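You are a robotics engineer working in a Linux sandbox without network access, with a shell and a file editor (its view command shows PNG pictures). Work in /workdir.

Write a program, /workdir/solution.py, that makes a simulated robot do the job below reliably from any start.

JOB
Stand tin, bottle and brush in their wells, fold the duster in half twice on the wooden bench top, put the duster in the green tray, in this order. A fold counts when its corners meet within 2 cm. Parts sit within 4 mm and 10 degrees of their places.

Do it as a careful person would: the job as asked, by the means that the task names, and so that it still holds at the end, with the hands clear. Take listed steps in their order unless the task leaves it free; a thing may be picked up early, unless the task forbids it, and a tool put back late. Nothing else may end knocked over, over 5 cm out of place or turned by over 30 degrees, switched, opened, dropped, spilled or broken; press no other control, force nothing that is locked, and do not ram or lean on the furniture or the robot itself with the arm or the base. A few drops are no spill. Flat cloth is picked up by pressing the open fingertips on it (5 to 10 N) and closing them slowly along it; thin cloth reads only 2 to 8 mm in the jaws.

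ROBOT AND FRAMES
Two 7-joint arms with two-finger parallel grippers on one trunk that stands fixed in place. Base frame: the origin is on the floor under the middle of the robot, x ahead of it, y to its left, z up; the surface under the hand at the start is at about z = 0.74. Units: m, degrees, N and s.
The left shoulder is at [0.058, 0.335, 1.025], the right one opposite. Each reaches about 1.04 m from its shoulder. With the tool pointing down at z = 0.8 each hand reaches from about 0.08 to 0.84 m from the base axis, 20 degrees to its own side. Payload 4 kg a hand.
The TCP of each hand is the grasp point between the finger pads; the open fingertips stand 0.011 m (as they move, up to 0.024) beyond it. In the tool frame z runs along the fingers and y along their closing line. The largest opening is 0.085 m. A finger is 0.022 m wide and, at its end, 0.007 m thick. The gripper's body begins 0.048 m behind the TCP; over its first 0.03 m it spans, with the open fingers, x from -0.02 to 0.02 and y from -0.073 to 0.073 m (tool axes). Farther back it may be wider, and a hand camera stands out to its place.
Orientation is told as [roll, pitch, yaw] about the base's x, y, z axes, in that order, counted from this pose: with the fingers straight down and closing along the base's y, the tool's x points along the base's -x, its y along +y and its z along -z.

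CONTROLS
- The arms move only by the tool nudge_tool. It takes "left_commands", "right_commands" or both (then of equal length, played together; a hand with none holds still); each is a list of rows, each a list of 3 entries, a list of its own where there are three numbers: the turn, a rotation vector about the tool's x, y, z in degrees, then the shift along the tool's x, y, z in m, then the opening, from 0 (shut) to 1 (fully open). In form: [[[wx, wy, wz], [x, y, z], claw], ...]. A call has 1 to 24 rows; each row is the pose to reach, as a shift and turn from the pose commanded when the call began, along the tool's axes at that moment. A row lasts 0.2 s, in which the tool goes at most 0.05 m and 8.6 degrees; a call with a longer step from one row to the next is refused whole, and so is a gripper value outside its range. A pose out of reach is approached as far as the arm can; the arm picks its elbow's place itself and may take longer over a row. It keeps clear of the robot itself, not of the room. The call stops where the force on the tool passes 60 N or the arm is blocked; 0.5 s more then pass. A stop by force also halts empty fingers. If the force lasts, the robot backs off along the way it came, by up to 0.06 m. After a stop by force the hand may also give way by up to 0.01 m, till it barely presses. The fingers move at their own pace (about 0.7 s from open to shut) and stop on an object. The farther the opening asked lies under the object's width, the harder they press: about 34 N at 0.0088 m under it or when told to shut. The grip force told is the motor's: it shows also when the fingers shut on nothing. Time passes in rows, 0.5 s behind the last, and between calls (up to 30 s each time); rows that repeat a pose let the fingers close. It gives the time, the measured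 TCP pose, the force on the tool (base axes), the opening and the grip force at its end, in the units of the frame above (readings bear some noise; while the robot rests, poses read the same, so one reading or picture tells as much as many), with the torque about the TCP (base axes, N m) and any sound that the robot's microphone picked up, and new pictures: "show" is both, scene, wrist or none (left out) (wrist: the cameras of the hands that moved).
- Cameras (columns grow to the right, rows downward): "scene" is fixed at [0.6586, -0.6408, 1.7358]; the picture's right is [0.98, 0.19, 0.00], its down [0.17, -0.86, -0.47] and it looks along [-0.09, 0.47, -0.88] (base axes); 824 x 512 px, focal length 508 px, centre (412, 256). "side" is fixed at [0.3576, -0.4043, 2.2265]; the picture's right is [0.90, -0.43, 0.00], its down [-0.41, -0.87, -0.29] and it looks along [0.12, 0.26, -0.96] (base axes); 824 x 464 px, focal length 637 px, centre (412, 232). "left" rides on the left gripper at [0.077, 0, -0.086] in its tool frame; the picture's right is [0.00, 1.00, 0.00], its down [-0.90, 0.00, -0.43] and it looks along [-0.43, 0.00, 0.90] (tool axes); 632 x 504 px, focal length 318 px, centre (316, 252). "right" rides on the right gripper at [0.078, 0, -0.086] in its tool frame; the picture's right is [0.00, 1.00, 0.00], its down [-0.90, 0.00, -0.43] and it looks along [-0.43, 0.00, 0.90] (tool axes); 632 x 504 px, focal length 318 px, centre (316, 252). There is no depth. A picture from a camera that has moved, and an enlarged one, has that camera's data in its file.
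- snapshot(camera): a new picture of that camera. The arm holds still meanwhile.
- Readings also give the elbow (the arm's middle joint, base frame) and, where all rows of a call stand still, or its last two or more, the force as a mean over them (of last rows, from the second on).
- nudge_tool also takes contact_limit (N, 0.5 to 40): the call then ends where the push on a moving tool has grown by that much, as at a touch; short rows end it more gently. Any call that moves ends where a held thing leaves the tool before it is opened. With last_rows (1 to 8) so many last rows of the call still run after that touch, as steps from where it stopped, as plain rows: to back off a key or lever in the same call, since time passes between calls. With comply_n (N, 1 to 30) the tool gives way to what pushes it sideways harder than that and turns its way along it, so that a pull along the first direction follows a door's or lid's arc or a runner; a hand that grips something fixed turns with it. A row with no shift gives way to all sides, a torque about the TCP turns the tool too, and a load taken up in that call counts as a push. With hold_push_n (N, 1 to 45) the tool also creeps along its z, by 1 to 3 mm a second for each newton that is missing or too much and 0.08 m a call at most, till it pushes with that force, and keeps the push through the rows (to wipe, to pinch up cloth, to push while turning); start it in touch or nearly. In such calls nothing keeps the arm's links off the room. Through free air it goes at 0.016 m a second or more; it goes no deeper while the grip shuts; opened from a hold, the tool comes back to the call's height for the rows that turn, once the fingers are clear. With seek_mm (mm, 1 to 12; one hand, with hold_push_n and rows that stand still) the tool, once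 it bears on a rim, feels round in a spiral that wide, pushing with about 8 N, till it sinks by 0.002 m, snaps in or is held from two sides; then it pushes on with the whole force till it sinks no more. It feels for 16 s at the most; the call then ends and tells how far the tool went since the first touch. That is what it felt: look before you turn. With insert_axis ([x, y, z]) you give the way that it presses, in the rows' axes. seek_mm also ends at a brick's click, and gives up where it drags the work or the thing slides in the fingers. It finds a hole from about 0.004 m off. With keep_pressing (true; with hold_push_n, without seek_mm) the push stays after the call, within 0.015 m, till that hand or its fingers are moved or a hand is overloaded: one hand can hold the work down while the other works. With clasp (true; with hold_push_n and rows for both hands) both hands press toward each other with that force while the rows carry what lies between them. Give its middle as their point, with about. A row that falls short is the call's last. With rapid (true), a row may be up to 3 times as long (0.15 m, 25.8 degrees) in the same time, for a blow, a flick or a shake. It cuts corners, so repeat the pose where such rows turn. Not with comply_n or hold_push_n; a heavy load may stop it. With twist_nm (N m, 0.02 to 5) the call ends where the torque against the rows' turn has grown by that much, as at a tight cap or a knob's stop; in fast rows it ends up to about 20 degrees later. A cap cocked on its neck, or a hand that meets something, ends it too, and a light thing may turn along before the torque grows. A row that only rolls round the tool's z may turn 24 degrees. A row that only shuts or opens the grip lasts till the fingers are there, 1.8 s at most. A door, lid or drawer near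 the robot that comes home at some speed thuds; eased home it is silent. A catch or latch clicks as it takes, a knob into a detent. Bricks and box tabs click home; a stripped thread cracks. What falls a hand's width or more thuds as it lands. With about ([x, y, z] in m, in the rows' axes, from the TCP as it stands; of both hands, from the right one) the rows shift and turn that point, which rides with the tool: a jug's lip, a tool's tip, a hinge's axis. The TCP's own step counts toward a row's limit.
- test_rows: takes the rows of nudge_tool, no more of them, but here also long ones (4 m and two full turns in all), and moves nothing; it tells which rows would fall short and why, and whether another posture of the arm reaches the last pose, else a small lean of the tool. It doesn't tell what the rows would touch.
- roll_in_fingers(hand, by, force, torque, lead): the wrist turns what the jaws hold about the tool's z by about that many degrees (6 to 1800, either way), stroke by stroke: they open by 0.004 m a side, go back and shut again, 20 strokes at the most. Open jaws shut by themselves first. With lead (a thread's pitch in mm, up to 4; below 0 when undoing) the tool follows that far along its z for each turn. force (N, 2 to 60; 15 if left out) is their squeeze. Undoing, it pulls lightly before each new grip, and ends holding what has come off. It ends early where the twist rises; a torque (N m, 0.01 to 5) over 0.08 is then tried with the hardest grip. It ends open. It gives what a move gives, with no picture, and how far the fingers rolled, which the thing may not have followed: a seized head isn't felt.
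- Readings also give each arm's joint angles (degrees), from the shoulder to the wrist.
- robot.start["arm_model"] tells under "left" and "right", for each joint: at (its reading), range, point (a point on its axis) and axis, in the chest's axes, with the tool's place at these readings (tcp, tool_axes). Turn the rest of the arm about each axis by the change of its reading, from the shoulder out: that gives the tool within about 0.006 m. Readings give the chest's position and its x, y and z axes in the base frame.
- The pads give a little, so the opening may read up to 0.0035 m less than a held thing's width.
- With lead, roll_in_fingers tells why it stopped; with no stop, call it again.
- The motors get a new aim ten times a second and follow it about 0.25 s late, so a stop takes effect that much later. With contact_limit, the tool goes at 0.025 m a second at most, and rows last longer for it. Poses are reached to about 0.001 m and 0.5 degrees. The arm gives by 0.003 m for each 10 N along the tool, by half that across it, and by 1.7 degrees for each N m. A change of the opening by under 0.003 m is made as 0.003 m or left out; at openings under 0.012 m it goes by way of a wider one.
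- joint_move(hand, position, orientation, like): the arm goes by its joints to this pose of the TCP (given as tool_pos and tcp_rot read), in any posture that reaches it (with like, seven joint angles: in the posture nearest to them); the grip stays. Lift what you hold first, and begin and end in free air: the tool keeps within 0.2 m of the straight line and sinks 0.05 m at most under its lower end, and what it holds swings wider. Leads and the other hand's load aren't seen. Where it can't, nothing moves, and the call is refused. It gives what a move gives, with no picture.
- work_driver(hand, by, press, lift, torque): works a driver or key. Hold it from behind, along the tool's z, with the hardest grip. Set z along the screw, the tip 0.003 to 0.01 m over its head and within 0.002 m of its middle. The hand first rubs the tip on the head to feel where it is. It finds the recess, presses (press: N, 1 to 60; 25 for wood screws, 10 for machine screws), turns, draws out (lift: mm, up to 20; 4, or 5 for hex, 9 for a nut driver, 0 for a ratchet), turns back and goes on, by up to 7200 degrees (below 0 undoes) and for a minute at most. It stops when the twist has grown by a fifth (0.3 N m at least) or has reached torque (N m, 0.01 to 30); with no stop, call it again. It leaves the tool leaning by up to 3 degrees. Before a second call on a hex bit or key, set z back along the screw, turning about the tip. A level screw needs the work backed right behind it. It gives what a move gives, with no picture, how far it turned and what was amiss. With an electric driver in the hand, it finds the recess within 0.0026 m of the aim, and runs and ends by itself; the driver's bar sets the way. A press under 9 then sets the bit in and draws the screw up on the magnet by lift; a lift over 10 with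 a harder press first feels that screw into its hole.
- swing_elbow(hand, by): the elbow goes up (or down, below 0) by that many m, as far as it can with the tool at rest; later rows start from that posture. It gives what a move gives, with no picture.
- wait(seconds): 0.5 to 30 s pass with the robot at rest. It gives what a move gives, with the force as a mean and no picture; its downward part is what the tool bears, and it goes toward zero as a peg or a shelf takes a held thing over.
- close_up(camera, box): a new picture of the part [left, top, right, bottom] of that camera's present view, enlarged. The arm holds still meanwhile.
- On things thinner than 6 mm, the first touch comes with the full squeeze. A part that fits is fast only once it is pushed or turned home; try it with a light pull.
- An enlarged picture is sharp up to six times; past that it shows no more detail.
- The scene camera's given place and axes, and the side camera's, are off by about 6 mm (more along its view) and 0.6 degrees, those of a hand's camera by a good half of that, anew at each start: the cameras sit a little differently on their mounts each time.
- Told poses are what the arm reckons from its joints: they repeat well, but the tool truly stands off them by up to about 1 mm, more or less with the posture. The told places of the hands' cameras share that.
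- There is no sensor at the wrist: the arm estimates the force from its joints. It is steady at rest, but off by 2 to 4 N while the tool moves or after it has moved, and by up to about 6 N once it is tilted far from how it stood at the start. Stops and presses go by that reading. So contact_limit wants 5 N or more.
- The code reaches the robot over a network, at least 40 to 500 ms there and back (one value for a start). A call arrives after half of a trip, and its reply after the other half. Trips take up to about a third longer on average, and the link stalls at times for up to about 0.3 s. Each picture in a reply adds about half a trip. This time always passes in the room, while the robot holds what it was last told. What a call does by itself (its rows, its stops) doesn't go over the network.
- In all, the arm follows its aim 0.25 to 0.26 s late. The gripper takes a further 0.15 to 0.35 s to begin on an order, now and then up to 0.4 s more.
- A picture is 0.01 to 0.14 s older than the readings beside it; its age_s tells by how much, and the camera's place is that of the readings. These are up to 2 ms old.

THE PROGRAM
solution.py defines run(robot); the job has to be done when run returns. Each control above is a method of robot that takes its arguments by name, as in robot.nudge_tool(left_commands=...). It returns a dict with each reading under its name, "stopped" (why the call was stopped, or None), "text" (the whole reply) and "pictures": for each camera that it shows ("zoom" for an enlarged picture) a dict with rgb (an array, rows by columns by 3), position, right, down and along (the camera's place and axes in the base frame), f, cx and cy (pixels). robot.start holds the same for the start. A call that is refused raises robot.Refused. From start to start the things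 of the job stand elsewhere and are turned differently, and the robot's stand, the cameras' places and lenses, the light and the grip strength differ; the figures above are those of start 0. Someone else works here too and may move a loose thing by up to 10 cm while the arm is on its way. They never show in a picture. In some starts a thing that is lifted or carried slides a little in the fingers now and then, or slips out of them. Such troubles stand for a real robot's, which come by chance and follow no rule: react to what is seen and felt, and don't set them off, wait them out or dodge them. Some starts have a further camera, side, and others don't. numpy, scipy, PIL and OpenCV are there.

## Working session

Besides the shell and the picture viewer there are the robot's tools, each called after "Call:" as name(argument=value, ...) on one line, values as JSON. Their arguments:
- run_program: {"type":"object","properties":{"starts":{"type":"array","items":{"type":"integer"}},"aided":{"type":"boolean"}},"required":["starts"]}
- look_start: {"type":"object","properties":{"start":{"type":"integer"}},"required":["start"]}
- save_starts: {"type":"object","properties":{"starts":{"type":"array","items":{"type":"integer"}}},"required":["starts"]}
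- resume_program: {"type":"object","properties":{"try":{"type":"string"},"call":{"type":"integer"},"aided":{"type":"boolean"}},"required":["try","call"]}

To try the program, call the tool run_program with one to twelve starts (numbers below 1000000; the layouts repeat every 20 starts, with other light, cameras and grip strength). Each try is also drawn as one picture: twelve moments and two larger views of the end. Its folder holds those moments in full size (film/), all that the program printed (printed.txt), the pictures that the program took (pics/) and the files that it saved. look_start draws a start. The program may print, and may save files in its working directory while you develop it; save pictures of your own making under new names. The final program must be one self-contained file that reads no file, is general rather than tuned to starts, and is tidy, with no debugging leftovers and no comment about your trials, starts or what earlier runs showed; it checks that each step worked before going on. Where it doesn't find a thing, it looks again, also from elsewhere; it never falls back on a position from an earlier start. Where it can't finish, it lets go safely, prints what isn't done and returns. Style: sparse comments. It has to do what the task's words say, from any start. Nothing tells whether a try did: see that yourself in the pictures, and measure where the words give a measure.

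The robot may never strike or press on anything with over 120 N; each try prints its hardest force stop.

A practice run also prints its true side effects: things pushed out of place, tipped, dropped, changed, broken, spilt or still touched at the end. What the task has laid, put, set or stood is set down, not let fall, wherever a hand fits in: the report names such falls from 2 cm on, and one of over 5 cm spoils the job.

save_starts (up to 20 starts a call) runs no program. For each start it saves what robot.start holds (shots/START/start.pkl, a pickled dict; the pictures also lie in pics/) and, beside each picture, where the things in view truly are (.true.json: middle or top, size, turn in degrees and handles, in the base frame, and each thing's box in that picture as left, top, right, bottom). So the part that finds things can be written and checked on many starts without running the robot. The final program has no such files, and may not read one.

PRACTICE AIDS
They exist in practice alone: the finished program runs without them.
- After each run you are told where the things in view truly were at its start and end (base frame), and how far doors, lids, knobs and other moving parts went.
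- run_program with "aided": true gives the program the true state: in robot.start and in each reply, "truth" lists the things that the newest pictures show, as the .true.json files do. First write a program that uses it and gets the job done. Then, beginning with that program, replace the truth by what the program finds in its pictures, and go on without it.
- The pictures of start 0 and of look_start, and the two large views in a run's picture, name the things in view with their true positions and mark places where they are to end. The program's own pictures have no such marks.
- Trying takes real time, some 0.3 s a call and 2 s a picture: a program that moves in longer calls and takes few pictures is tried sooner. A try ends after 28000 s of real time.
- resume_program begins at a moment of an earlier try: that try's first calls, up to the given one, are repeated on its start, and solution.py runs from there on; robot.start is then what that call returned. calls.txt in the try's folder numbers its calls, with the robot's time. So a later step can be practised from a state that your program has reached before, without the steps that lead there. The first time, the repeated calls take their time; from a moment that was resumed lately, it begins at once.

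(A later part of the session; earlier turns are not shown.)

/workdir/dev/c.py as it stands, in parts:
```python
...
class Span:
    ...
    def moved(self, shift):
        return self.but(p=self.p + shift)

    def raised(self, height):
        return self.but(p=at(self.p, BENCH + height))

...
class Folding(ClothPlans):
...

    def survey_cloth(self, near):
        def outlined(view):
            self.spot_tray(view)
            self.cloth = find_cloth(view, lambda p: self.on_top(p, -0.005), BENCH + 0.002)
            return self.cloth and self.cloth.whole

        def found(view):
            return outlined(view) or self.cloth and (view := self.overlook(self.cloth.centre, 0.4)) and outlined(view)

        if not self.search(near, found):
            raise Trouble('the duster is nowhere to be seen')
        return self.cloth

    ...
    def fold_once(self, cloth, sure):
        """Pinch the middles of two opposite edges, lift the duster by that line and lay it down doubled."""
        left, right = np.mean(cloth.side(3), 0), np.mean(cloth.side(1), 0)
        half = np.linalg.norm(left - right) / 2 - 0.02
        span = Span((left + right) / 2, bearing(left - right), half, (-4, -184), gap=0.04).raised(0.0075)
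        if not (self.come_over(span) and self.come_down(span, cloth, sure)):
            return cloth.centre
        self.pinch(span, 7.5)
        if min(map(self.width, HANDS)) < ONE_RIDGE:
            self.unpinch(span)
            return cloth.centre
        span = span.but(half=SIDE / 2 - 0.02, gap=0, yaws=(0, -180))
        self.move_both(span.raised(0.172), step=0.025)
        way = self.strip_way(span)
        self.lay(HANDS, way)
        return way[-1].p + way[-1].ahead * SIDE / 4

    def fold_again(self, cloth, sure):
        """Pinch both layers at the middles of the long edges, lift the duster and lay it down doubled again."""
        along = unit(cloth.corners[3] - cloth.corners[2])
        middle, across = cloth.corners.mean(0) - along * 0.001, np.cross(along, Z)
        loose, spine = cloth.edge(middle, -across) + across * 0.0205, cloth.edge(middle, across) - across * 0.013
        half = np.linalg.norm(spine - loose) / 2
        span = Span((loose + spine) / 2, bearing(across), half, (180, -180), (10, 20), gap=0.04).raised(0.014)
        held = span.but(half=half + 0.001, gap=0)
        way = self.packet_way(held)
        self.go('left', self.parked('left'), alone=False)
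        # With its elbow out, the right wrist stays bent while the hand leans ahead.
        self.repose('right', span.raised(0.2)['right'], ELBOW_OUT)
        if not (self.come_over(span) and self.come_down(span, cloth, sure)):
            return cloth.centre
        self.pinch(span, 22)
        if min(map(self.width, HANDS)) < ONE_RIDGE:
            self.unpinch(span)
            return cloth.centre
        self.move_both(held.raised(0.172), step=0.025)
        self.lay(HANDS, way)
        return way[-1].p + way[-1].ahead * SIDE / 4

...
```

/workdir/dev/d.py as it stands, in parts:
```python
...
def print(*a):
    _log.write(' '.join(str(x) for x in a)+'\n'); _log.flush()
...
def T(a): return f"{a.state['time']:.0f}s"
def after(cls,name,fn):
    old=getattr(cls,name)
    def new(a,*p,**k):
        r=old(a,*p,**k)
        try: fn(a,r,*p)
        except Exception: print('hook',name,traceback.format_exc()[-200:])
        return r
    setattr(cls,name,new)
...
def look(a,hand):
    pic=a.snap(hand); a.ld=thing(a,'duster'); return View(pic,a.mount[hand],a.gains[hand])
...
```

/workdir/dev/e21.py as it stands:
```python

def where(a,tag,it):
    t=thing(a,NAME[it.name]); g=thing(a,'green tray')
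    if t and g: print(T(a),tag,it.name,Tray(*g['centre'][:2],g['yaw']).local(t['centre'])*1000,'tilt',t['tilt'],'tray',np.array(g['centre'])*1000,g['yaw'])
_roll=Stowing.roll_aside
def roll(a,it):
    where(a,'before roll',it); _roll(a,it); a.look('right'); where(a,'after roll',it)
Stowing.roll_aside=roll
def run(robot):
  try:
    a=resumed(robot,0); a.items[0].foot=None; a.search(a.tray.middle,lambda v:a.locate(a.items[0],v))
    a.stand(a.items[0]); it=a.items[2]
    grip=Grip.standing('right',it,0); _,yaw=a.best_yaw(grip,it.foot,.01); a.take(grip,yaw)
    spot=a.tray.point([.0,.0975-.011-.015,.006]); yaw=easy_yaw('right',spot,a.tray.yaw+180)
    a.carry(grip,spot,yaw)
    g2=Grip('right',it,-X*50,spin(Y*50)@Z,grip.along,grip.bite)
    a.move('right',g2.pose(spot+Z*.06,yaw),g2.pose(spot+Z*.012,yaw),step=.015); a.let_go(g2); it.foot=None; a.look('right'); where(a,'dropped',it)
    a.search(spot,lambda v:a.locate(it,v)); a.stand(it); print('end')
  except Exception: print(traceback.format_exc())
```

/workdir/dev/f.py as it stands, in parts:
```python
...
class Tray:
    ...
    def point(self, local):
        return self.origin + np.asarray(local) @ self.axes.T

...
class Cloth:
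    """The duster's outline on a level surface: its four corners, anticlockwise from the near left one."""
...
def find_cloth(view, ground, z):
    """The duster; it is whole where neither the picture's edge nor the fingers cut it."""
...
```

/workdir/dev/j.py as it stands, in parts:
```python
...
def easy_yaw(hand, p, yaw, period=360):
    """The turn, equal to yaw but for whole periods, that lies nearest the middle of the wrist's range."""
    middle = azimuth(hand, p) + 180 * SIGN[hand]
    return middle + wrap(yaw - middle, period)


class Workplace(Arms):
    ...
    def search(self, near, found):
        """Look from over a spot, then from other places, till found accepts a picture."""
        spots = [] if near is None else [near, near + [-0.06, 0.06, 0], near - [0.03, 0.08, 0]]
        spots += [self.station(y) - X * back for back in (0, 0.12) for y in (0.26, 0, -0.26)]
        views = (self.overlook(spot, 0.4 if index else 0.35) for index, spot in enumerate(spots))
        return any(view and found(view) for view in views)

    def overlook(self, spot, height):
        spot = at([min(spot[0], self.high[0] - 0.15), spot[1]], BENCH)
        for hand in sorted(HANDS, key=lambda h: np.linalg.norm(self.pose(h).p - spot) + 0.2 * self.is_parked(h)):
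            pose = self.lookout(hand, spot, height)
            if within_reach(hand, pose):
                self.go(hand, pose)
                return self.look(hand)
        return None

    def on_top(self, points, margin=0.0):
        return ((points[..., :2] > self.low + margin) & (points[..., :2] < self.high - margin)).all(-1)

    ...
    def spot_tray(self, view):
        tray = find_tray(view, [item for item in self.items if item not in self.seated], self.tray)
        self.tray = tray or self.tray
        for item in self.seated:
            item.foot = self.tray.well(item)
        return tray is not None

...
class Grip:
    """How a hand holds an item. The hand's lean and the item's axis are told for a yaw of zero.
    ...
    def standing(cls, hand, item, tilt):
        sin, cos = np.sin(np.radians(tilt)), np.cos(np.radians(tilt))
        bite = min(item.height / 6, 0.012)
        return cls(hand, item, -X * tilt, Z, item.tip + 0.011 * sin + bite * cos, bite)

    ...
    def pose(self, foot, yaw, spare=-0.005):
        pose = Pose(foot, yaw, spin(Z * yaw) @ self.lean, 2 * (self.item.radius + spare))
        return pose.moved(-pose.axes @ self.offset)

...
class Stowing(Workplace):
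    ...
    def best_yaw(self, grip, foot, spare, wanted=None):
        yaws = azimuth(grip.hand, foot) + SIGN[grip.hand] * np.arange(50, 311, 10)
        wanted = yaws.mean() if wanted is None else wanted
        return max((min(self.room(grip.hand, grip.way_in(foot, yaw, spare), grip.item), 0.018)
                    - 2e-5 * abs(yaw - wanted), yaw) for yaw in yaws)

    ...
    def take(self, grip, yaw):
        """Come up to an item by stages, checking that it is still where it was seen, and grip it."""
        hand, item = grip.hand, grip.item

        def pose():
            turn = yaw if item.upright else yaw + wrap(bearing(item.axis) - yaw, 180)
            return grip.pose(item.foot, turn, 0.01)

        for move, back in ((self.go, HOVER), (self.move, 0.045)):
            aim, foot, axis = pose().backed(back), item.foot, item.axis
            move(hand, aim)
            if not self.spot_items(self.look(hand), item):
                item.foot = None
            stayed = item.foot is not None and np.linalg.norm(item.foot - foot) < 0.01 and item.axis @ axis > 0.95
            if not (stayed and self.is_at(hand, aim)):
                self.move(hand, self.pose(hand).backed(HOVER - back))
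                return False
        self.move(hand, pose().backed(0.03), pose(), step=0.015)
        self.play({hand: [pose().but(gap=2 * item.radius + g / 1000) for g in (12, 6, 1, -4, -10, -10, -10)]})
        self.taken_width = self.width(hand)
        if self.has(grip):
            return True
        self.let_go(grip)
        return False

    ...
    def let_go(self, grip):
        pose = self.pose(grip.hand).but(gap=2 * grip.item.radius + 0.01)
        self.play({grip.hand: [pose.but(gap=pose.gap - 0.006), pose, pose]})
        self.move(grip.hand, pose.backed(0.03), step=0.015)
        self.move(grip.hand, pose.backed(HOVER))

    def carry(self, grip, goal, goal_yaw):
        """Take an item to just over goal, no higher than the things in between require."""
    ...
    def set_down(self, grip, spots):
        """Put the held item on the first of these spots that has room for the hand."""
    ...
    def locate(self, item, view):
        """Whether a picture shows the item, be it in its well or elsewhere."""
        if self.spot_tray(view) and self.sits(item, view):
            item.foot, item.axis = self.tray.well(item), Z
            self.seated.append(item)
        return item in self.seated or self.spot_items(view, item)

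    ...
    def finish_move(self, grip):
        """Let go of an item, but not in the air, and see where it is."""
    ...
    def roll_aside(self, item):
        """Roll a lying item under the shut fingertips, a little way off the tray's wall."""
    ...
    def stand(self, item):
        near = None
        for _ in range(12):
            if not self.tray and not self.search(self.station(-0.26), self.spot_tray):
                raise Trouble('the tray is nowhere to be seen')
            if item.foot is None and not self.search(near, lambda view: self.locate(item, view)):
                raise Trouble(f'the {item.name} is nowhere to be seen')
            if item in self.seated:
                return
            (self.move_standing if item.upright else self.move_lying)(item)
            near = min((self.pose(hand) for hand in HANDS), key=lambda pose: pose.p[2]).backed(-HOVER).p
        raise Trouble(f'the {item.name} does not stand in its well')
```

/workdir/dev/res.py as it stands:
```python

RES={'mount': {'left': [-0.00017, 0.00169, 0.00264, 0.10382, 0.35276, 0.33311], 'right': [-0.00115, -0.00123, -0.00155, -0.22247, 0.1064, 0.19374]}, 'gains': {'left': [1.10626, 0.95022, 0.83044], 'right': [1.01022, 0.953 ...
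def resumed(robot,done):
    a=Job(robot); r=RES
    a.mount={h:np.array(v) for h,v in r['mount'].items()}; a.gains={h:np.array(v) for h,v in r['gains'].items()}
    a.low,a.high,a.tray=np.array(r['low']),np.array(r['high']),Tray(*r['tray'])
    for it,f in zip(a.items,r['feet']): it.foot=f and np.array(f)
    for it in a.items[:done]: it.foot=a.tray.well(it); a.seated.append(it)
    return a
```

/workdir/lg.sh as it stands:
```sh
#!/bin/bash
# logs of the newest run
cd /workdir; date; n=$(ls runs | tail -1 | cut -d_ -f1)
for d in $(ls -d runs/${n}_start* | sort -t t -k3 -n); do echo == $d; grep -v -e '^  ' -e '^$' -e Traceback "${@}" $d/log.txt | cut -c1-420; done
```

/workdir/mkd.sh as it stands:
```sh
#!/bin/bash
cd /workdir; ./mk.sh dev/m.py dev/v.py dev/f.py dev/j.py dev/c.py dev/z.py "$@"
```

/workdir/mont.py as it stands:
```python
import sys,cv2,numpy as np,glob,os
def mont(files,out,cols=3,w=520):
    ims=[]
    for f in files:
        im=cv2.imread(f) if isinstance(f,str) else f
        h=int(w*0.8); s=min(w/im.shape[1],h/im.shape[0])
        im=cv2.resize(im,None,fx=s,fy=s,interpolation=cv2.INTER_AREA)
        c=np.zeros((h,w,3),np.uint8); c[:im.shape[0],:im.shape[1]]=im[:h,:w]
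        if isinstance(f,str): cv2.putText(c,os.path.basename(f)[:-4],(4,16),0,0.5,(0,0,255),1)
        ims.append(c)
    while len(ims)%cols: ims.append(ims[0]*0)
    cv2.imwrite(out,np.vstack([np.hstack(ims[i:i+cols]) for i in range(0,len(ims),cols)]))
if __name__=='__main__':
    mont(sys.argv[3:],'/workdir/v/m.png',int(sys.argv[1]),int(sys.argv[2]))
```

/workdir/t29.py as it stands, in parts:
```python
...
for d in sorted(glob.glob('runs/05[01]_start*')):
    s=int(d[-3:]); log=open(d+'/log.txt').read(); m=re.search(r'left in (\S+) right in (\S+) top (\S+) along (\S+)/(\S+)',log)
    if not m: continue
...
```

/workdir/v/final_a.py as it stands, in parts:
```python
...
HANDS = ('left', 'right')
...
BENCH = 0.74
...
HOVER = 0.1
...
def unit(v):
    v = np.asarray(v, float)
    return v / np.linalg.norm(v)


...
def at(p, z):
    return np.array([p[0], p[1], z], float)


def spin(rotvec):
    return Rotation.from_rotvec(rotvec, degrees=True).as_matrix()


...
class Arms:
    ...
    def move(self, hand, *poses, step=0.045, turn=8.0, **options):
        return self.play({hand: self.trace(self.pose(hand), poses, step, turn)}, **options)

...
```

Call:
resume_program(try="056_start506", call=30, aided=true)

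```text
start 506: the program ran to its end; ended at 217 s after 89 calls; force stops 0; side effects: none; picture: runs/060_start506/film.png
truly, at the start (base frame, m): green tray middle [0.604, -0.267, 0.752], turned 81.0 degrees; polish tin middle [0.722, 0.235, 0.758], turned 105.0 degrees; oil bottle middle [0.44, 0.272, 0.789], turned -83.0 degrees; track brush middle [0.608, 0.289, 0.783], turned 14.0 degrees; duster middle [0.54, 0.06, 0.742], its own corners [[0.365, 0.199, 0.741], [0.398, -0.111, 0.741], [0.715, -0.076, 0.742], [0.68, 0.219, 0.741]], 98% lying open; wooden bench top top [0.561, -0.025, 0.74], turned 90.0 degrees; green tray top [0.598, -0.306, 0.744], turned 81.0 degrees; guide block middle [0.545, 0.455, 0.751], turned -90.0 degrees; guide block middle [0.615, 0.455, 0.751], turned -90.0 degrees; sash stile middle [0.615, 0.53, 0.8], turned -180.0 degrees; sash roller middle [0.52, 0.54, 0.758], turned -90.0 degrees; rivet carton middle [0.56, -0.51, 0.748], turned 0.0 degrees; roller carton middle [0.425, -0.51, 0.75], turned 0.0 degrees
truly, at the end (base frame, m): green tray middle [0.604, -0.266, 0.752], turned 81.0 degrees; polish tin middle [0.43, -0.347, 0.758], turned -40.0 degrees; oil bottle middle [0.44, 0.272, 0.789], turned -83.0 degrees; track brush middle [0.608, 0.289, 0.783], turned 14.0 degrees; duster middle [0.54, 0.06, 0.742], its own corners [[0.365, 0.199, 0.741], [0.398, -0.111, 0.741], [0.715, -0.076, 0.742], [0.68, 0.219, 0.741]], 98% lying open; wooden bench top top [0.561, -0.025, 0.74], turned 90.0 degrees; green tray top [0.598, -0.306, 0.744], turned 81.0 degrees; roller carton middle [0.425, -0.51, 0.75], turned 0.0 degrees; rivet carton middle [0.56, -0.51, 0.748], turned 0.0 degrees; dust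 seal middle [0.44, 0.625, 0.752], turned -90.0 degrees; sash roller middle [0.52, 0.54, 0.758], turned -90.0 degrees; sash roller middle [0.52, 0.625, 0.758], turned -90.0 degrees; guide block middle [0.545, 0.455, 0.751], turned -90.0 degrees; brown card box inner wall middle [0.515, -0.621, 0.741], turned to -0.0 degrees (shut 90.0, open 0.0); sash stile middle [0.615, 0.53, 0.8], turned -180.0 degrees; sash stile middle [0.615, 0.615, 0.8], turned -180.0 degrees
truly, parts that move: brown card box inner wall turns from 90 (shut) to 0 (open) degrees: -0 at the start, -0 to -0 on the way, -0 at the end; brown card box right front ear turns from 90 (shut) to 0 (open) degrees: -0 at the start, -0 to -0 on the way, -0 at the end; brown card box wall top turns from 90 (shut) to 0 (open) degrees: -0 at the start, -0 to -0 on the way, -0 at the end; brown card box front wall turns from 90 (shut) to 0 (open) degrees: -0 at the start, -0 to -0 on the way, -0 at the end; brown card box right side turns from 90 (shut) to 0 (open) degrees: 0 at the start, 0 to 0 on the way, 0 at the end; brown card box left front ear turns from 90 (shut) to 0 (open) degrees: -0 at the start, -0 to -0 on the way, -0 at the end
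```

```bash
cd /workdir; ./lg.sh -e zzz | cut -c1-220
```

```text
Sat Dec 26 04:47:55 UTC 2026
== runs/060_start506
63s tin take True right [ -0. -12.] -109 LYING
81s tin let go NOT SEATED w60.5 inhand[  6.4  -0.3 113.3] tilt90 z-5 well[-115. -104.]
93s tin take False left [-50.  -0.] 188 LYING
102s tin take False right [0. 0.] -170 LYING
114s tin take False left [-50.  -0.] 187 LYING
124s tin take False right [0. 0.] -172 LYING
135s tin take False left [-50.  -0.] 186 LYING
144s tin take False right [0. 0.] -169 LYING
157s tin take False left [-50.  -0.] 188 LYING
167s tin take False right [0. 0.] -175 LYING
182s tin take True left [-50.  -0.] 187 LYING
203s tin let go NOT SEATED w60.5 inhand[  3.5   0.7 113.7] tilt0 z0 well[-260.  -86.]
213s tin take False right [-0. -0.] -169 
217s tin take False right [-0. -0.] -178 
<run_path>.Trouble: the tin does not stand in its well
```

```bash
cd /workdir; P=runs/060_start506/pics; ls $P | grep png | tr '\n' ' '; python3 mont.py 5 320 $(ls $P/*.png | grep -v '/000_' | tail -n +4 | head -25)
```

```text
039_right.png 041_right.png 044_right.png 046_right.png 065_right.png 069_left.png 071_left.png 077_right.png 082_left.png 084_left.png 090_right.png 095_left.png 097_left.png 102_right.png 107_left.png 109_left.png 114_right.png 119_left.png 121_left.png 139_left.png 141_right.png 143_right.png 147_right.png 
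```

View /workdir/v/m.png

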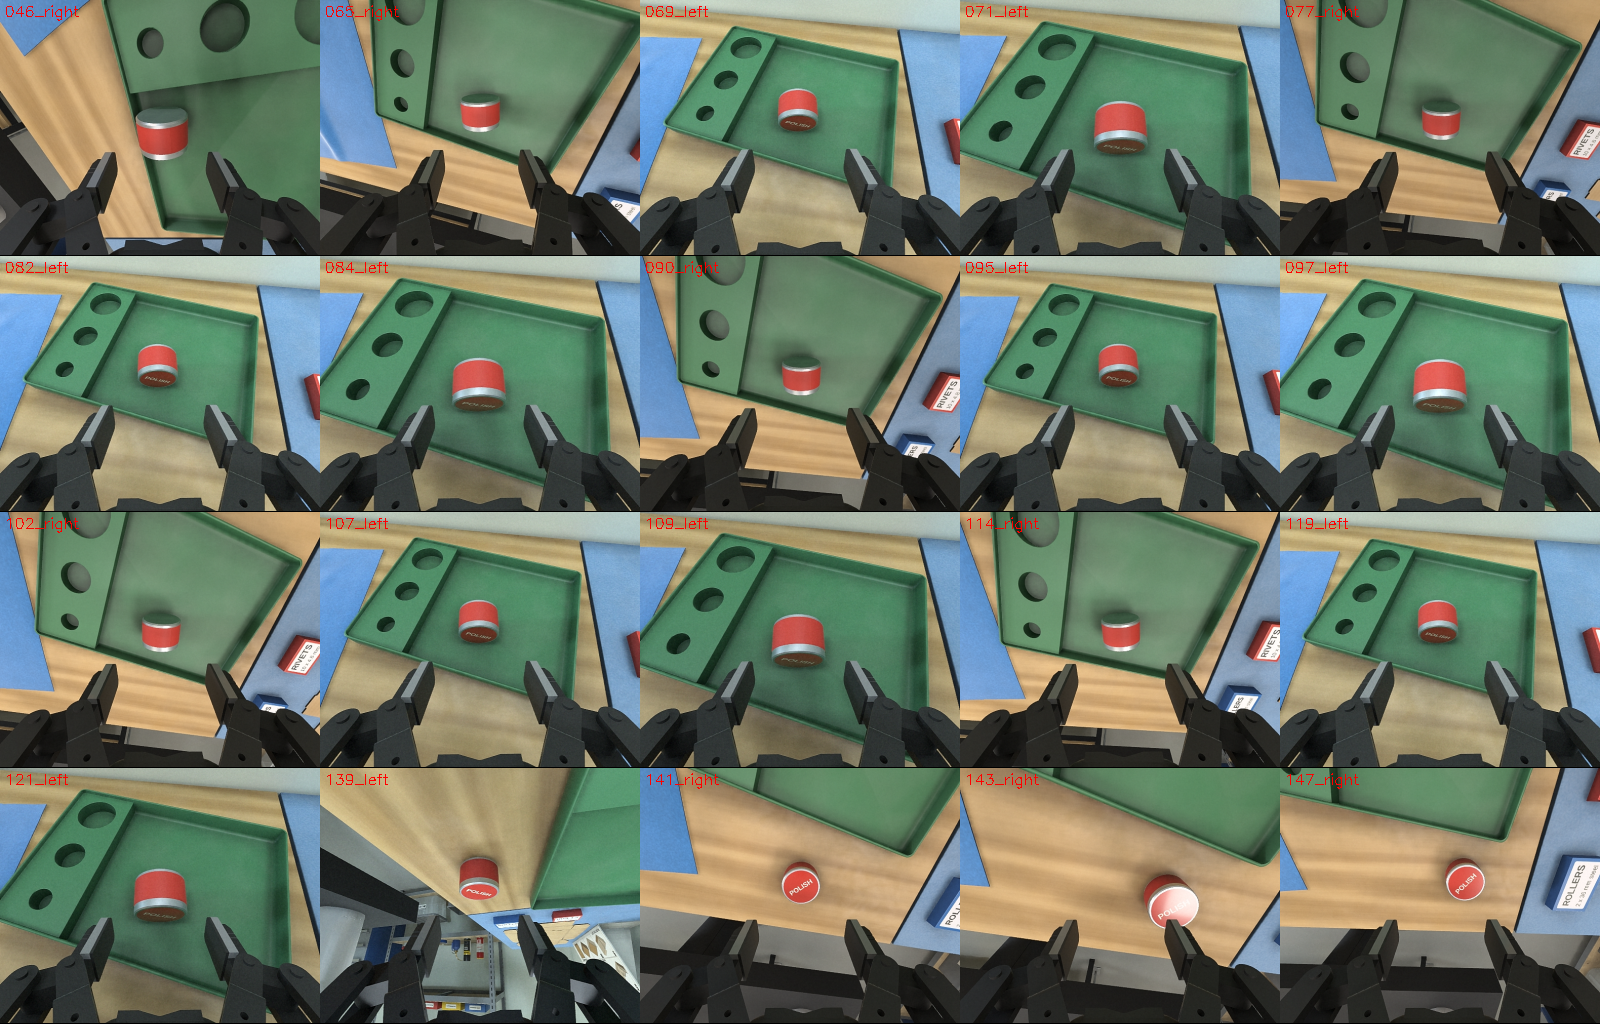

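```bash
cd /workdir; python3 - <<'E'
def rep(p,a,b):
    s=open(p).read(); assert s.count(a)==1,(p,a); open(p,'w').write(s.replace(a,b))
p='dev/j.py'
rep(p,"""        for move, back in ((self.go, HOVER), (self.move, 0.045)):
""","""        for move, back in [(self.go, HOVER)] + [(self.move, 0.045)] * int(item.upright):
""")
rep(p,"for _ in range(12):","for _ in range(16):")
E
./mkd.sh dev/d.py dev/res.py dev/e21.py
```

```text
(no output)
```

Call:
resume_program(try="056_start506", call=30, aided=true)

```text
start 506: the program ran to its end; ended at 276 s after 128 calls; force stops 0; side effects: none; picture: runs/061_start506/film.png
truly, at the start (base frame, m): green tray middle [0.604, -0.267, 0.752], turned 81.0 degrees; polish tin middle [0.722, 0.235, 0.758], turned 105.0 degrees; oil bottle middle [0.44, 0.272, 0.789], turned -83.0 degrees; track brush middle [0.608, 0.289, 0.783], turned 14.0 degrees; duster middle [0.54, 0.06, 0.742], its own corners [[0.365, 0.199, 0.741], [0.398, -0.111, 0.741], [0.715, -0.076, 0.742], [0.68, 0.219, 0.741]], 98% lying open; wooden bench top top [0.561, -0.025, 0.74], turned 90.0 degrees; green tray top [0.598, -0.306, 0.744], turned 81.0 degrees; guide block middle [0.545, 0.455, 0.751], turned -90.0 degrees; guide block middle [0.615, 0.455, 0.751], turned -90.0 degrees; sash stile middle [0.615, 0.53, 0.8], turned -180.0 degrees; sash roller middle [0.52, 0.54, 0.758], turned -90.0 degrees; rivet carton middle [0.56, -0.51, 0.748], turned 0.0 degrees; roller carton middle [0.425, -0.51, 0.75], turned 0.0 degrees
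truly, at the end (base frame, m): green tray middle [0.597, -0.264, 0.752], turned 79.0 degrees; polish tin middle [0.676, -0.175, 0.762], turned -101.0 degrees; oil bottle middle [0.44, 0.272, 0.789], turned -83.0 degrees; track brush middle [0.548, -0.151, 0.787], turned 4.0 degrees; duster middle [0.54, 0.06, 0.742], its own corners [[0.365, 0.199, 0.741], [0.398, -0.111, 0.741], [0.715, -0.076, 0.742], [0.68, 0.219, 0.741]], 98% lying open; wooden bench top top [0.561, -0.025, 0.74], turned 90.0 degrees; green tray top [0.589, -0.303, 0.744], turned 79.0 degrees; roller carton middle [0.425, -0.51, 0.75], turned 0.0 degrees; brown card box right front ear middle [0.402, -0.681, 0.741], turned to -0.0 degrees (shut 90.0, open 0.0); brown card box inner wall middle [0.515, -0.621, 0.741], turned to -0.0 degrees (shut 90.0, open 0.0); brown card box wall top middle [0.515, -0.65, 0.741], turned to -0.0 degrees (shut 90.0, open 0.0); rivet carton middle [0.56, -0.51, 0.748], turned 0.0 degrees; brown card box front wall middle [0.515, -0.68, 0.741], turned to -0.0 degrees (shut 90.0, open 0.0); brown card box right side middle [0.402, -0.798, 0.741], turned to 0.0 degrees (shut 90.0, open 0.0); brown card box middle [0.515, -0.798, 0.741], turned 180.0 degrees; brown card box left front ear middle [0.628, -0.681, 0.741], turned to -0.0 degrees (shut 90.0, open 0.0)
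truly, parts that move: brown card box inner wall turns from 90 (shut) to 0 (open) degrees: -0 at the start, -0 to -0 on the way, -0 at the end; brown card box right front ear turns from 90 (shut) to 0 (open) degrees: -0 at the start, -0 to -0 on the way, -0 at the end; brown card box wall top turns from 90 (shut) to 0 (open) degrees: -0 at the start, -0 to -0 on the way, -0 at the end; brown card box front wall turns from 90 (shut) to 0 (open) degrees: -0 at the start, -0 to -0 on the way, -0 at the end; brown card box right side turns from 90 (shut) to 0 (open) degrees: 0 at the start, 0 to 0 on the way, 0 at the end; brown card box left front ear turns from 90 (shut) to 0 (open) degrees: -0 at the start, -0 to -0 on the way, -0 at the end
```

```bash
cd /workdir; ./lg.sh -e zzz | cut -c1-220
```

```text
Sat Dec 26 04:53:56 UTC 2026
== runs/061_start506
61s tin take True right [ -0. -12.] -109 LYING
84s tin let go NOT SEATED w60.5 inhand[  6.3   0.8 112.7] tilt90 z-5 well[-114. -105.]
99s tin take True left [-50.  -0.] 182 LYING
120s tin let go NOT SEATED w60.5 inhand[  1.2  -0.6 111.3] tilt0 z0 well[-261. -126.]
131s tin take False right [-0. -0.] -176 
134s tin take False right [-0. -0.] -184 
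143s tin take True right [-0. -0.] -189 
151s tin CARRY True 49.9->49.3
155s tin touch 11 w49.3 inhand[ 0.2 -0.3 33.2] tilt0 z4 well[ 1. -1.]
179s tin let go seated w59.5 inhand[ -0.2  -0.  134. ] tilt0 z4 well[-0.1  0.8]
OFF 182s right 199 44 [608. 289. 887.] -131 [0. 0.] [ 36  76 -22   2  22 102 -33] None right hand out of reach, approached as far as the arm can: row 10 (row 10: joint 4 at its end (1 is at the shoulder); short by 0.0
OFF 184s right 96 1 [ 635.   92. 1000.] -176 [ 0. -0.] [ 36  75 -22   2  22 103 -32] None right hand out of reach, approached as far as the arm can: row 1 (row 1: joint 4 at its end (1 is at the shoulder); short by 0.024
189s unwind right
OFF 193s right 137 10 [608. 289. 887.] -131 [0. 0.] [ 45  72 -11   2  11 106  -6] None right hand out of reach, approached as far as the arm can: row 14 (row 14: joint 4 at its end (1 is at the shoulder); short by 0.0
195s brush take False right [-0. -0.] -131 
197s brush CARRY False 49.9->22.4
211s dropped brush [545.1  93.7  43. ] tilt 0 tray [ 596. -264.  752.] 79.0
236s brush take True left [-0. -0.] 176 
238s brush CARRY False 22.1->20.0
244s brush let go NOT SEATED w32.0 inhand[  0.6   1.1 150. ] tilt0 z0 well[ 62.5 438.6]
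256s brush take True left [-0. -0.] 176 
276s brush let go seated w31.7 inhand[  0.3   1.  104.8] tilt0 z4 well[ 0.5 -0.4]
end
```

```bash
cd /workdir; python3 - <<'E'
s=open('dev/e21.py').read()
a=s.index("    a.stand(a.items[0]); it=")
s=s[:a]+"""    a.roll_aside(a.items[0]); a.search(a.tray.middle,lambda v:a.locate(a.items[0],v)); it=a.items[2]
    grip=Grip.standing('left',it,22); _,yaw=a.best_yaw(grip,it.foot,.01); a.take(grip,yaw)
    a.set_down(grip,[a.tray.point([-.03,-.04,.004])]); a.finish_move(grip)
    grip=Grip.standing('right',it,0); _,yaw=a.best_yaw(grip,it.foot,.01); a.take(grip,yaw)
    spot=a.tray.point([.0,-.0975+.011+.015,.006]); yaw=easy_yaw('right',spot,a.tray.yaw+180)
    a.carry(grip,spot,yaw)
    g2=Grip('right',it,-X*50,spin(Y*50)@Z,grip.along,grip.bite)
    a.move('right',g2.pose(spot+Z*.06,yaw),g2.pose(spot+Z*.012,yaw),step=.015); a.let_go(g2); it.foot=None; a.look('right'); where(a,'dropped',it)
    a.search(spot,lambda v:a.locate(it,v)); a.stand(it); print('end')
  except Exception: print(traceback.format_exc())
"""
open('dev/e21.py','w').write(s)
E
./mkd.sh dev/d.py dev/res.py dev/e21.py
```

```text
(no output)
```

Call:
resume_program(try="056_start506", call=30, aided=true)

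```text
start 506: the program ran to its end; ended at 75 s after 16 calls; force stops 0; side effects: ck brush is still touched; picture: runs/062_start506/film.png
truly, at the start (base frame, m): green tray middle [0.604, -0.267, 0.752], turned 81.0 degrees; polish tin middle [0.722, 0.235, 0.758], turned 105.0 degrees; oil bottle middle [0.44, 0.272, 0.789], turned -83.0 degrees; track brush middle [0.608, 0.289, 0.783], turned 14.0 degrees; duster middle [0.54, 0.06, 0.742], its own corners [[0.365, 0.199, 0.741], [0.398, -0.111, 0.741], [0.715, -0.076, 0.742], [0.68, 0.219, 0.741]], 98% lying open; wooden bench top top [0.561, -0.025, 0.74], turned 90.0 degrees; green tray top [0.598, -0.306, 0.744], turned 81.0 degrees; guide block middle [0.545, 0.455, 0.751], turned -90.0 degrees; guide block middle [0.615, 0.455, 0.751], turned -90.0 degrees; sash stile middle [0.615, 0.53, 0.8], turned -180.0 degrees; sash roller middle [0.52, 0.54, 0.758], turned -90.0 degrees; rivet carton middle [0.56, -0.51, 0.748], turned 0.0 degrees; roller carton middle [0.425, -0.51, 0.75], turned 0.0 degrees
truly, at the end (base frame, m): green tray middle [0.604, -0.266, 0.752], turned 81.0 degrees; polish tin middle [0.556, -0.239, 0.769], turned -15.0 degrees; oil bottle middle [0.44, 0.272, 0.789], turned -83.0 degrees; track brush middle [0.608, 0.289, 0.783], turned 14.0 degrees; duster middle [0.54, 0.06, 0.742], its own corners [[0.365, 0.199, 0.741], [0.398, -0.111, 0.741], [0.715, -0.076, 0.742], [0.68, 0.219, 0.741]], 98% lying open; wooden bench top top [0.561, -0.025, 0.74], turned 90.0 degrees; green tray top [0.598, -0.306, 0.744], turned 81.0 degrees; guide block middle [0.615, 0.455, 0.751], turned -90.0 degrees; guide block middle [0.545, 0.455, 0.751], turned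 -90.0 degrees; sash stile middle [0.615, 0.53, 0.8], turned -180.0 degrees; sash roller middle [0.52, 0.54, 0.758], turned -90.0 degrees; roller carton middle [0.425, -0.51, 0.75], turned 0.0 degrees; brown card box right front ear middle [0.402, -0.681, 0.741], turned to -0.0 degrees (shut 90.0, open 0.0); brown card box inner wall middle [0.515, -0.621, 0.741], turned to -0.0 degrees (shut 90.0, open 0.0); sash stile middle [0.615, 0.615, 0.8], turned -180.0 degrees; brown card box wall top middle [0.515, -0.65, 0.741], turned to -0.0 degrees (shut 90.0, open 0.0)
truly, parts that move: brown card box right front ear turns from 90 (shut) to 0 (open) degrees: -0 at the start, -0 to -0 on the way, -0 at the end; brown card box inner wall turns from 90 (shut) to 0 (open) degrees: -0 at the start, -0 to -0 on the way, -0 at the end; brown card box wall top turns from 90 (shut) to 0 (open) degrees: -0 at the start, -0 to -0 on the way, -0 at the end
```

```bash
cd /workdir; ./lg.sh -e zzz | cut -c1-220
```

```text
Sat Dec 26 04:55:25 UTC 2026
== runs/062_start506
51s before roll tin [22.3 70.3 29. ] tilt 90 tray [ 604. -266.  752.] 81.0
61s after roll tin [19.2 51.6 29. ] tilt 90 tray [ 604. -266.  752.] 81.0
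75s brush take True left [-22.  -0.] 176 
<run_path>.Trouble: there is no place to set the brush down
```

```bash
cd /workdir; sed -i 's/a.set_down(grip,\[a.tray.point(\[-.03,-.04,.004\])\])/a.set_down(grip,[np.array([.5,.02,.742])])/; s/a.roll_aside(a.items\[0\]); a.search(a.tray.middle,lambda v:a.locate(a.items\[0\],v)); //' dev/e21.py; ./mkd.sh dev/d.py dev/res.py dev/e21.py
```

```text
(no output)
```

Call:
resume_program(try="056_start506", call=30, aided=true)

```text
start 506: the program ran to its end; ended at 198 s after 92 calls; force stops 0; side effects: none; picture: runs/063_start506/film.png
truly, at the start (base frame, m): green tray middle [0.604, -0.267, 0.752], turned 81.0 degrees; polish tin middle [0.722, 0.235, 0.758], turned 105.0 degrees; oil bottle middle [0.44, 0.272, 0.789], turned -83.0 degrees; track brush middle [0.608, 0.289, 0.783], turned 14.0 degrees; duster middle [0.54, 0.06, 0.742], its own corners [[0.365, 0.199, 0.741], [0.398, -0.111, 0.741], [0.715, -0.076, 0.742], [0.68, 0.219, 0.741]], 98% lying open; wooden bench top top [0.561, -0.025, 0.74], turned 90.0 degrees; green tray top [0.598, -0.306, 0.744], turned 81.0 degrees; guide block middle [0.545, 0.455, 0.751], turned -90.0 degrees; guide block middle [0.615, 0.455, 0.751], turned -90.0 degrees; sash stile middle [0.615, 0.53, 0.8], turned -180.0 degrees; sash roller middle [0.52, 0.54, 0.758], turned -90.0 degrees; rivet carton middle [0.56, -0.51, 0.748], turned 0.0 degrees; roller carton middle [0.425, -0.51, 0.75], turned 0.0 degrees
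truly, at the end (base frame, m): green tray middle [0.604, -0.266, 0.752], turned 81.0 degrees; polish tin middle [0.538, -0.233, 0.769], turned -15.0 degrees; oil bottle middle [0.44, 0.272, 0.789], turned -83.0 degrees; track brush middle [0.552, -0.154, 0.787], turned 102.0 degrees; duster middle [0.54, 0.06, 0.742], its own corners [[0.365, 0.199, 0.741], [0.398, -0.111, 0.741], [0.715, -0.076, 0.742], [0.68, 0.219, 0.741]], 98% lying open; wooden bench top top [0.561, -0.025, 0.74], turned 90.0 degrees; green tray top [0.598, -0.306, 0.744], turned 81.0 degrees; dust seal middle [0.44, 0.625, 0.752], turned -90.0 degrees; sash roller middle [0.52, 0.54, 0.758], turned -90.0 degrees; sash roller middle [0.52, 0.625, 0.758], turned -90.0 degrees; guide block middle [0.545, 0.455, 0.751], turned -90.0 degrees; sash stile middle [0.615, 0.53, 0.8], turned -180.0 degrees; sash stile middle [0.615, 0.615, 0.8], turned -180.0 degrees; roller rail middle [0.405, 0.825, 0.762], turned -90.0 degrees; rivet carton middle [0.56, -0.51, 0.748], turned 0.0 degrees; guide block middle [0.615, 0.455, 0.751], turned -90.0 degrees
truly, parts that move: brown card box right front ear turns from 90 (shut) to 0 (open) degrees: -0 at the start, -0 to -0 on the way, -0 at the end; brown card box inner wall turns from 90 (shut) to 0 (open) degrees: -0 at the start, -0 to -0 on the way, -0 at the end; brown card box wall top turns from 90 (shut) to 0 (open) degrees: -0 at the start, -0 to -0 on the way, -0 at the end; brown card box front wall turns from 90 (shut) to 0 (open) degrees: -0 at the start, -0 to -0 on the way, -0 at the end; brown card box right side turns from 90 (shut) to 0 (open) degrees: 0 at the start, 0 to 0 on the way, 0 at the end; brown card box left front ear turns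 from 90 (shut) to 0 (open) degrees: -0 at the start, -0 to -0 on the way, -0 at the end
```

```bash
cd /workdir; ./lg.sh -e zzz | cut -c1-220
```

```text
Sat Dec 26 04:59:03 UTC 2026
== runs/063_start506
62s brush take True left [-22.  -0.] 176 
79s brush let go NOT SEATED w32.0 inhand[  3.1   0.1 107.6] tilt0 z1 well[-48.6 174.4]
90s brush take True right [-0. -0.] -142 
107s dropped brush [-44.6 -69.8  15. ] tilt 91 tray [ 604. -266.  752.] 81.0
122s brush take True right [ 0. 22.] -99 LYING
135s brush let go NOT SEATED w32.0 inhand[ -3.1  -0.1 125.7] tilt91 z0 well[  87.4 -141.6]
144s brush take True right [-50.  -0.] -115 LYING
162s brush touch 5 w19.5 inhand[-0.6 -0.5 24.7] tilt1 z0 well[-131.6 -145.6]
166s brush let go NOT SEATED w31.7 inhand[ -1.8   0.6 124.9] tilt0 z0 well[-130.6 -145.6]
180s brush take True right [-0. -0.] -176 
198s brush let go seated w32.3 inhand[  1.5  -0.8 105.9] tilt0 z4 well[1.4 0.4]
end
```

```bash
cd /workdir; for d in runs/05[01]_start*; do echo -n "${d#runs/} "; grep -a -e 'folds 1 top' -e '^aim' -e 'pinch w.*0-3' -e 'folds 2 top' $d/log.txt | sed -E 's/^[0-9]+s //; s/seen \[[^]]*\] [0-9.]+ yaw-?[0-9]+ folds //; s/top[0-9]+ //; s/ len.*//; s/left in //; s/right in //; s/pinch (w[0-9./]*) .*/\1/' | tr '\n' '|' | cut -c1-260; echo; done
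```

```text
050_start420 1 0-3(-7 1 1) 1-2(-1 -1 2)|aim 19.6 17.9 top 21.9 along 0.1/0.2|w3.2/2.9|2 MAX 23 0-3(-17 -8 0) 1-2(-12 -16 -1) 3-2(3 1 1)|2 MAX 23 0-3(-17 -8 0) 1-2(-12 -16 -1) 3-2(3 1 1)|

050_start421 1 0-3(-8 1 1) 1-2(-2 0 2)|aim 18.5 17.5 top 22.5 along 1.4/1.0|w6.0/5.5|2 MAX 12 0-3(-11 -4 1) 1-2(-3 -4 -1) 3-2(4 3 3)|2 MAX 12 0-3(-11 -4 1) 1-2(-3 -4 -1) 3-2(4 3 3)|

050_start422 1 0-3(-9 1 1) 1-2(-3 0 2)|aim 21.2 15.1 top 21.1 along -0.2/-0.6|w3.2/5.6|2 MAX 17 0-3(-13 -2 1) 1-2(-5 -11 -2) 3-2(6 2 2)|

050_start424 1 0-3(-9 1 1) 1-2(-3 0 2)|aim 19.4 18.5 top 24.5 along -2.4/-2.8|w4.1/4.8|2 MAX 17 0-3(-17 0 0) 1-2(-7 -8 -1) 3-2(5 -1 3)|

050_start426 1 0-3(-7 2 1) 1-2(-2 1 1)|aim 19.2 17.9 top 22.4 along 1.5/0.1|w3.2/6.0|2 MAX 15 0-3(-14 -2 1) 1-2(-8 -9 -2) 3-2(4 -1 2)|

050_start427 1 0-3(-8 1 1) 1-2(-2 1 1)|aim 18.9 17.1 top 22.2 along 0.8/-0.1|w5.0/6.3|2 MAX 15 0-3(-14 -1 1) 1-2(-8 -9 -2) 3-2(5 -2 2)|2 MAX 15 0-3(-14 -1 1) 1-2(-8 -9 -2) 3-2(5 -2 2)|

050_start430 1 0-3(-5 3 1) 1-2(-1 0 2)|aim 15.3 21.5 top 24.5 along 1.3/-0.2|w6.6/5.9|2 MAX 12 0-3(-12 -2 1) 1-2(-4 -5 -1) 3-2(2 1 3)|2 MAX 12 0-3(-12 -2 1) 1-2(-4 -5 -1) 3-2(2 1 3)|

050_start433 1 0-3(-8 1 0) 1-2(-6 1 1)|aim 15.7 19.1 top 26.1 along -0.1/-1.1|w6.0/6.9|2 MAX 14 0-3(-13 0 0) 1-2(-9 -7 -2) 3-2(3 0 2)|

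050_start435 
050_start436 1 0-3(-7 2 1) 1-2(-2 0 2)|aim 21.6 15.3 top 19.8 along -0.5/-1.4|w3.6/2.3|1 0-3(-11 -3 2) 1-2(0 -1 2)|aim 20.2 15.5 top 20.9 along -1.9/0.3|w4.0/2.3|1 0-3(-22 -10 0) 1-2(-1 2 1)|1 0-3(-22 -10 0) 1-2(-1 2 1)|aim 21.8 18.0 top 29.4 along -3.3/0.9|w4.0/2.9|2 MAX 

050_start437 1 0-3(-8 1 1) 1-2(-2 0 2)|aim 19.7 17.0 top 22.0 along -1.5/-2.0|w2.9/3.5|2 MAX 13 0-3(-10 1 1) 1-2(-4 -7 -1) 3-2(5 2 3)|

050_start438 1 0-3(-6 3 1) 1-2(-4 2 1)|aim 16.9 18.4 top 23.4 along -5.1/-7.6|w2.0/2.0|1 0-3(-16 -11 0) 1-2(-2 1 1)|aim 16.6 20.0 top 28.8 along -7.3/-2.0|w2.0/3.2|2 MAX 46 0-3(-38 -26 0) 1-2(-2 -4 -2) 3-2(20 34 -2)|

051_start435 1 0-3(-6 2 1) 1-2(-1 0 2)|aim 16.4 18.9 top 22.4 along 1.6/0.7|w3.6/4.0|2 MAX 13 0-3(-8 -1 1) 1-2(-4 -8 -2) 3-2(4 2 2)|2 MAX 13 0-3(-8 -1 1) 1-2(-4 -8 -2) 3-2(4 2 2)|

051_start436 1 0-3(-7 2 1) 1-2(-2 0 2)|aim 17.0 18.6 top 23.1 along -0.1/-1.1|w4.0/3.2|2 MAX 15 0-3(-9 1 1) 1-2(-4 -8 -1) 3-2(8 0 3)|

051_start437 1 0-3(-10 1 1) 1-2(-2 0 2)|aim 17.6 17.3 top 23.3 along -1.9/-2.3|w3.5/3.8|2 MAX 15 0-3(-7 1 0) 1-2(-6 -5 -1) 3-2(7 1 3)|

051_start438 1 0-3(-7 4 1) 1-2(-5 1 1)|aim 14.5 19.6 top 25.6 along -4.8/-7.2|w0.0/1.6|1 0-3(-17 -8 0) 1-2(-2 3 1)|aim 24.0 13.0 top 22.3 along -5.0/-1.7|w3.2/2.4|

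051_start443 1 0-3(-8 0 0) 1-2(-2 0 1)|aim 16.8 18.6 top 23.6 along -0.3/-0.3|w3.6/3.2|2 MAX 11 0-3(-11 -2 1) 1-2(-4 -7 -1) 3-2(3 1 3)|

051_start445 1 0-3(-6 2 1) 1-2(-2 0 1)|aim 17.9 17.8 top 21.8 along -1.6/-2.5|w6.7/6.0|2 MAX 13 0-3(-10 -3 1) 1-2(-4 -9 -1) 3-2(3 1 3)|

051_start448 1 0-3(-9 2 1) 1-2(-1 0 2)|aim 17.5 17.9 top 23.0 along -0.0/-0.9|w3.3/3.7|2 MAX 15 0-3(-10 0 1) 1-2(-5 -10 -1) 3-2(5 0 3)|2 MAX 15 0-3(-10 0 1) 1-2(-5 -10 -1) 3-2(5 0 3)|

051_start449 1 0-3(-8 2 1) 1-2(-2 0 2)|aim 18.6 16.6 top 21.6 along 0.6/-0.3|w3.7/3.9|2 MAX 16 0-3(-16 -1 0) 1-2(-6 -7 -1) 3-2(3 -3 3)|2 MAX 16 0-3(-16 -1 0) 1-2(-6 -7 -1) 3-2(3 -3 3)|

051_start451 1 0-3(-7 3 1) 1-2(-4 1 1)|aim 15.8 18.9 top 24.4 along 1.4/-0.6|w3.2/3.2|2 MAX 22 0-3(-5 -1 3) 1-2(-8 -17 0) 3-2(4 1 2)|2 MAX 22 0-3(-5 -1 3) 1-2(-8 -17 0) 3-2(4 1 2)|

051_start452 1 0-3(-8 1 1) 1-2(-1 -1 2)|aim 18.0 17.6 top 22.1 along -1.9/-1.8|w3.6/2.8|2 MAX 26 0-3(-15 -7 0) 1-2(-8 -13 -1) 3-2(10 6 3)|2 MAX 26 0-3(-15 -7 0) 1-2(-8 -13 -1) 3-2(10 6 3)|

051_start454 1 0-3(-8 1 1) 1-2(-3 0 2)|aim 16.0 17.3 top 22.8 along -0.6/-1.0|w4.1/4.1|

051_start459 1 0-3(-7 1 1) 1-2(-2 0 2)|aim 16.6 19.4 top 23.9 along -1.1/-1.6|w3.3/4.3|2 MAX 12 0-3(-9 0 1) 1-2(-5 -6 -1) 3-2(-2 -2 3)|2 MAX 12 0-3(-9 0 1) 1-2(-5 -6 -1) 3-2(-2 -2 3)|
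```

```bash
cd /workdir; python3 - <<'E'
def rep(p,a,b):
    s=open(p).read(); assert s.count(a)==1,(p,a); open(p,'w').write(s.replace(a,b))
p='dev/j.py'
rep(p,"""    def overlook(self, spot, height):
        spot = at([min(spot[0], self.high[0] - 0.15), spot[1]], BENCH)
        for hand in sorted(HANDS, key""","""    def overlook(self, spot, height, hands=HANDS):
        spot = at([min(spot[0], self.high[0] - 0.15), spot[1]], BENCH)
        for hand in sorted(hands, key""")
p='dev/c.py'
rep(p,"""    def survey_cloth(self, near):
        def outlined(view):
            self.spot_tray(view)
            self.cloth = find_cloth(view, lambda p: self.on_top(p, -0.005), BENCH + 0.002)
            return""","""    def cloth_in(self, view):
        return find_cloth(view, lambda p: self.on_top(p, -0.005), BENCH + 0.002)

    def seen_twice(self, cloth):
        \"\"\"The duster's outline, moved halfway to where the other hand's camera sees it.\"\"\"
        view = self.overlook(cloth.centre, 0.35, [max(HANDS, key=self.is_parked)])
        other = view and self.cloth_in(view)
        if not (other and other.whole and abs(other.corners - cloth.corners).max() < 0.018):
            return cloth
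        return Cloth(cloth.outline + (other.corners - cloth.corners).mean(0) / 2, cloth.centre[2], True)

    def survey_cloth(self, near):
        def outlined(view):
            self.spot_tray(view)
            self.cloth = self.cloth_in(view)
            return""")
rep(p,"""        along = unit(cloth.corners[3] - cloth.corners[2])
        middle, across""","""        cloth = self.seen_twice(cloth)
        along = unit(cloth.corners[3] - cloth.corners[2])
        middle, across""")
rep(p,"""gap=0.04).raised(0.0075)
""","""gap=0.04).raised(0.0075)
        span = span.moved(span.ahead * 0.0023)
""")
rep(p,"across * 0.0205","across * 0.0185")
open('dev/d.py','a').write("""
after(Folding,'seen_twice',lambda a,r,c: print('twice',(r.corners-c.corners).mean(0)[:2]*1000))
after(Stowing,'roll_aside',lambda a,r,*p: print(T(a),'ROLLED'))
""")
E
./mkd.sh dev/d.py
```

```text
(no output)
```

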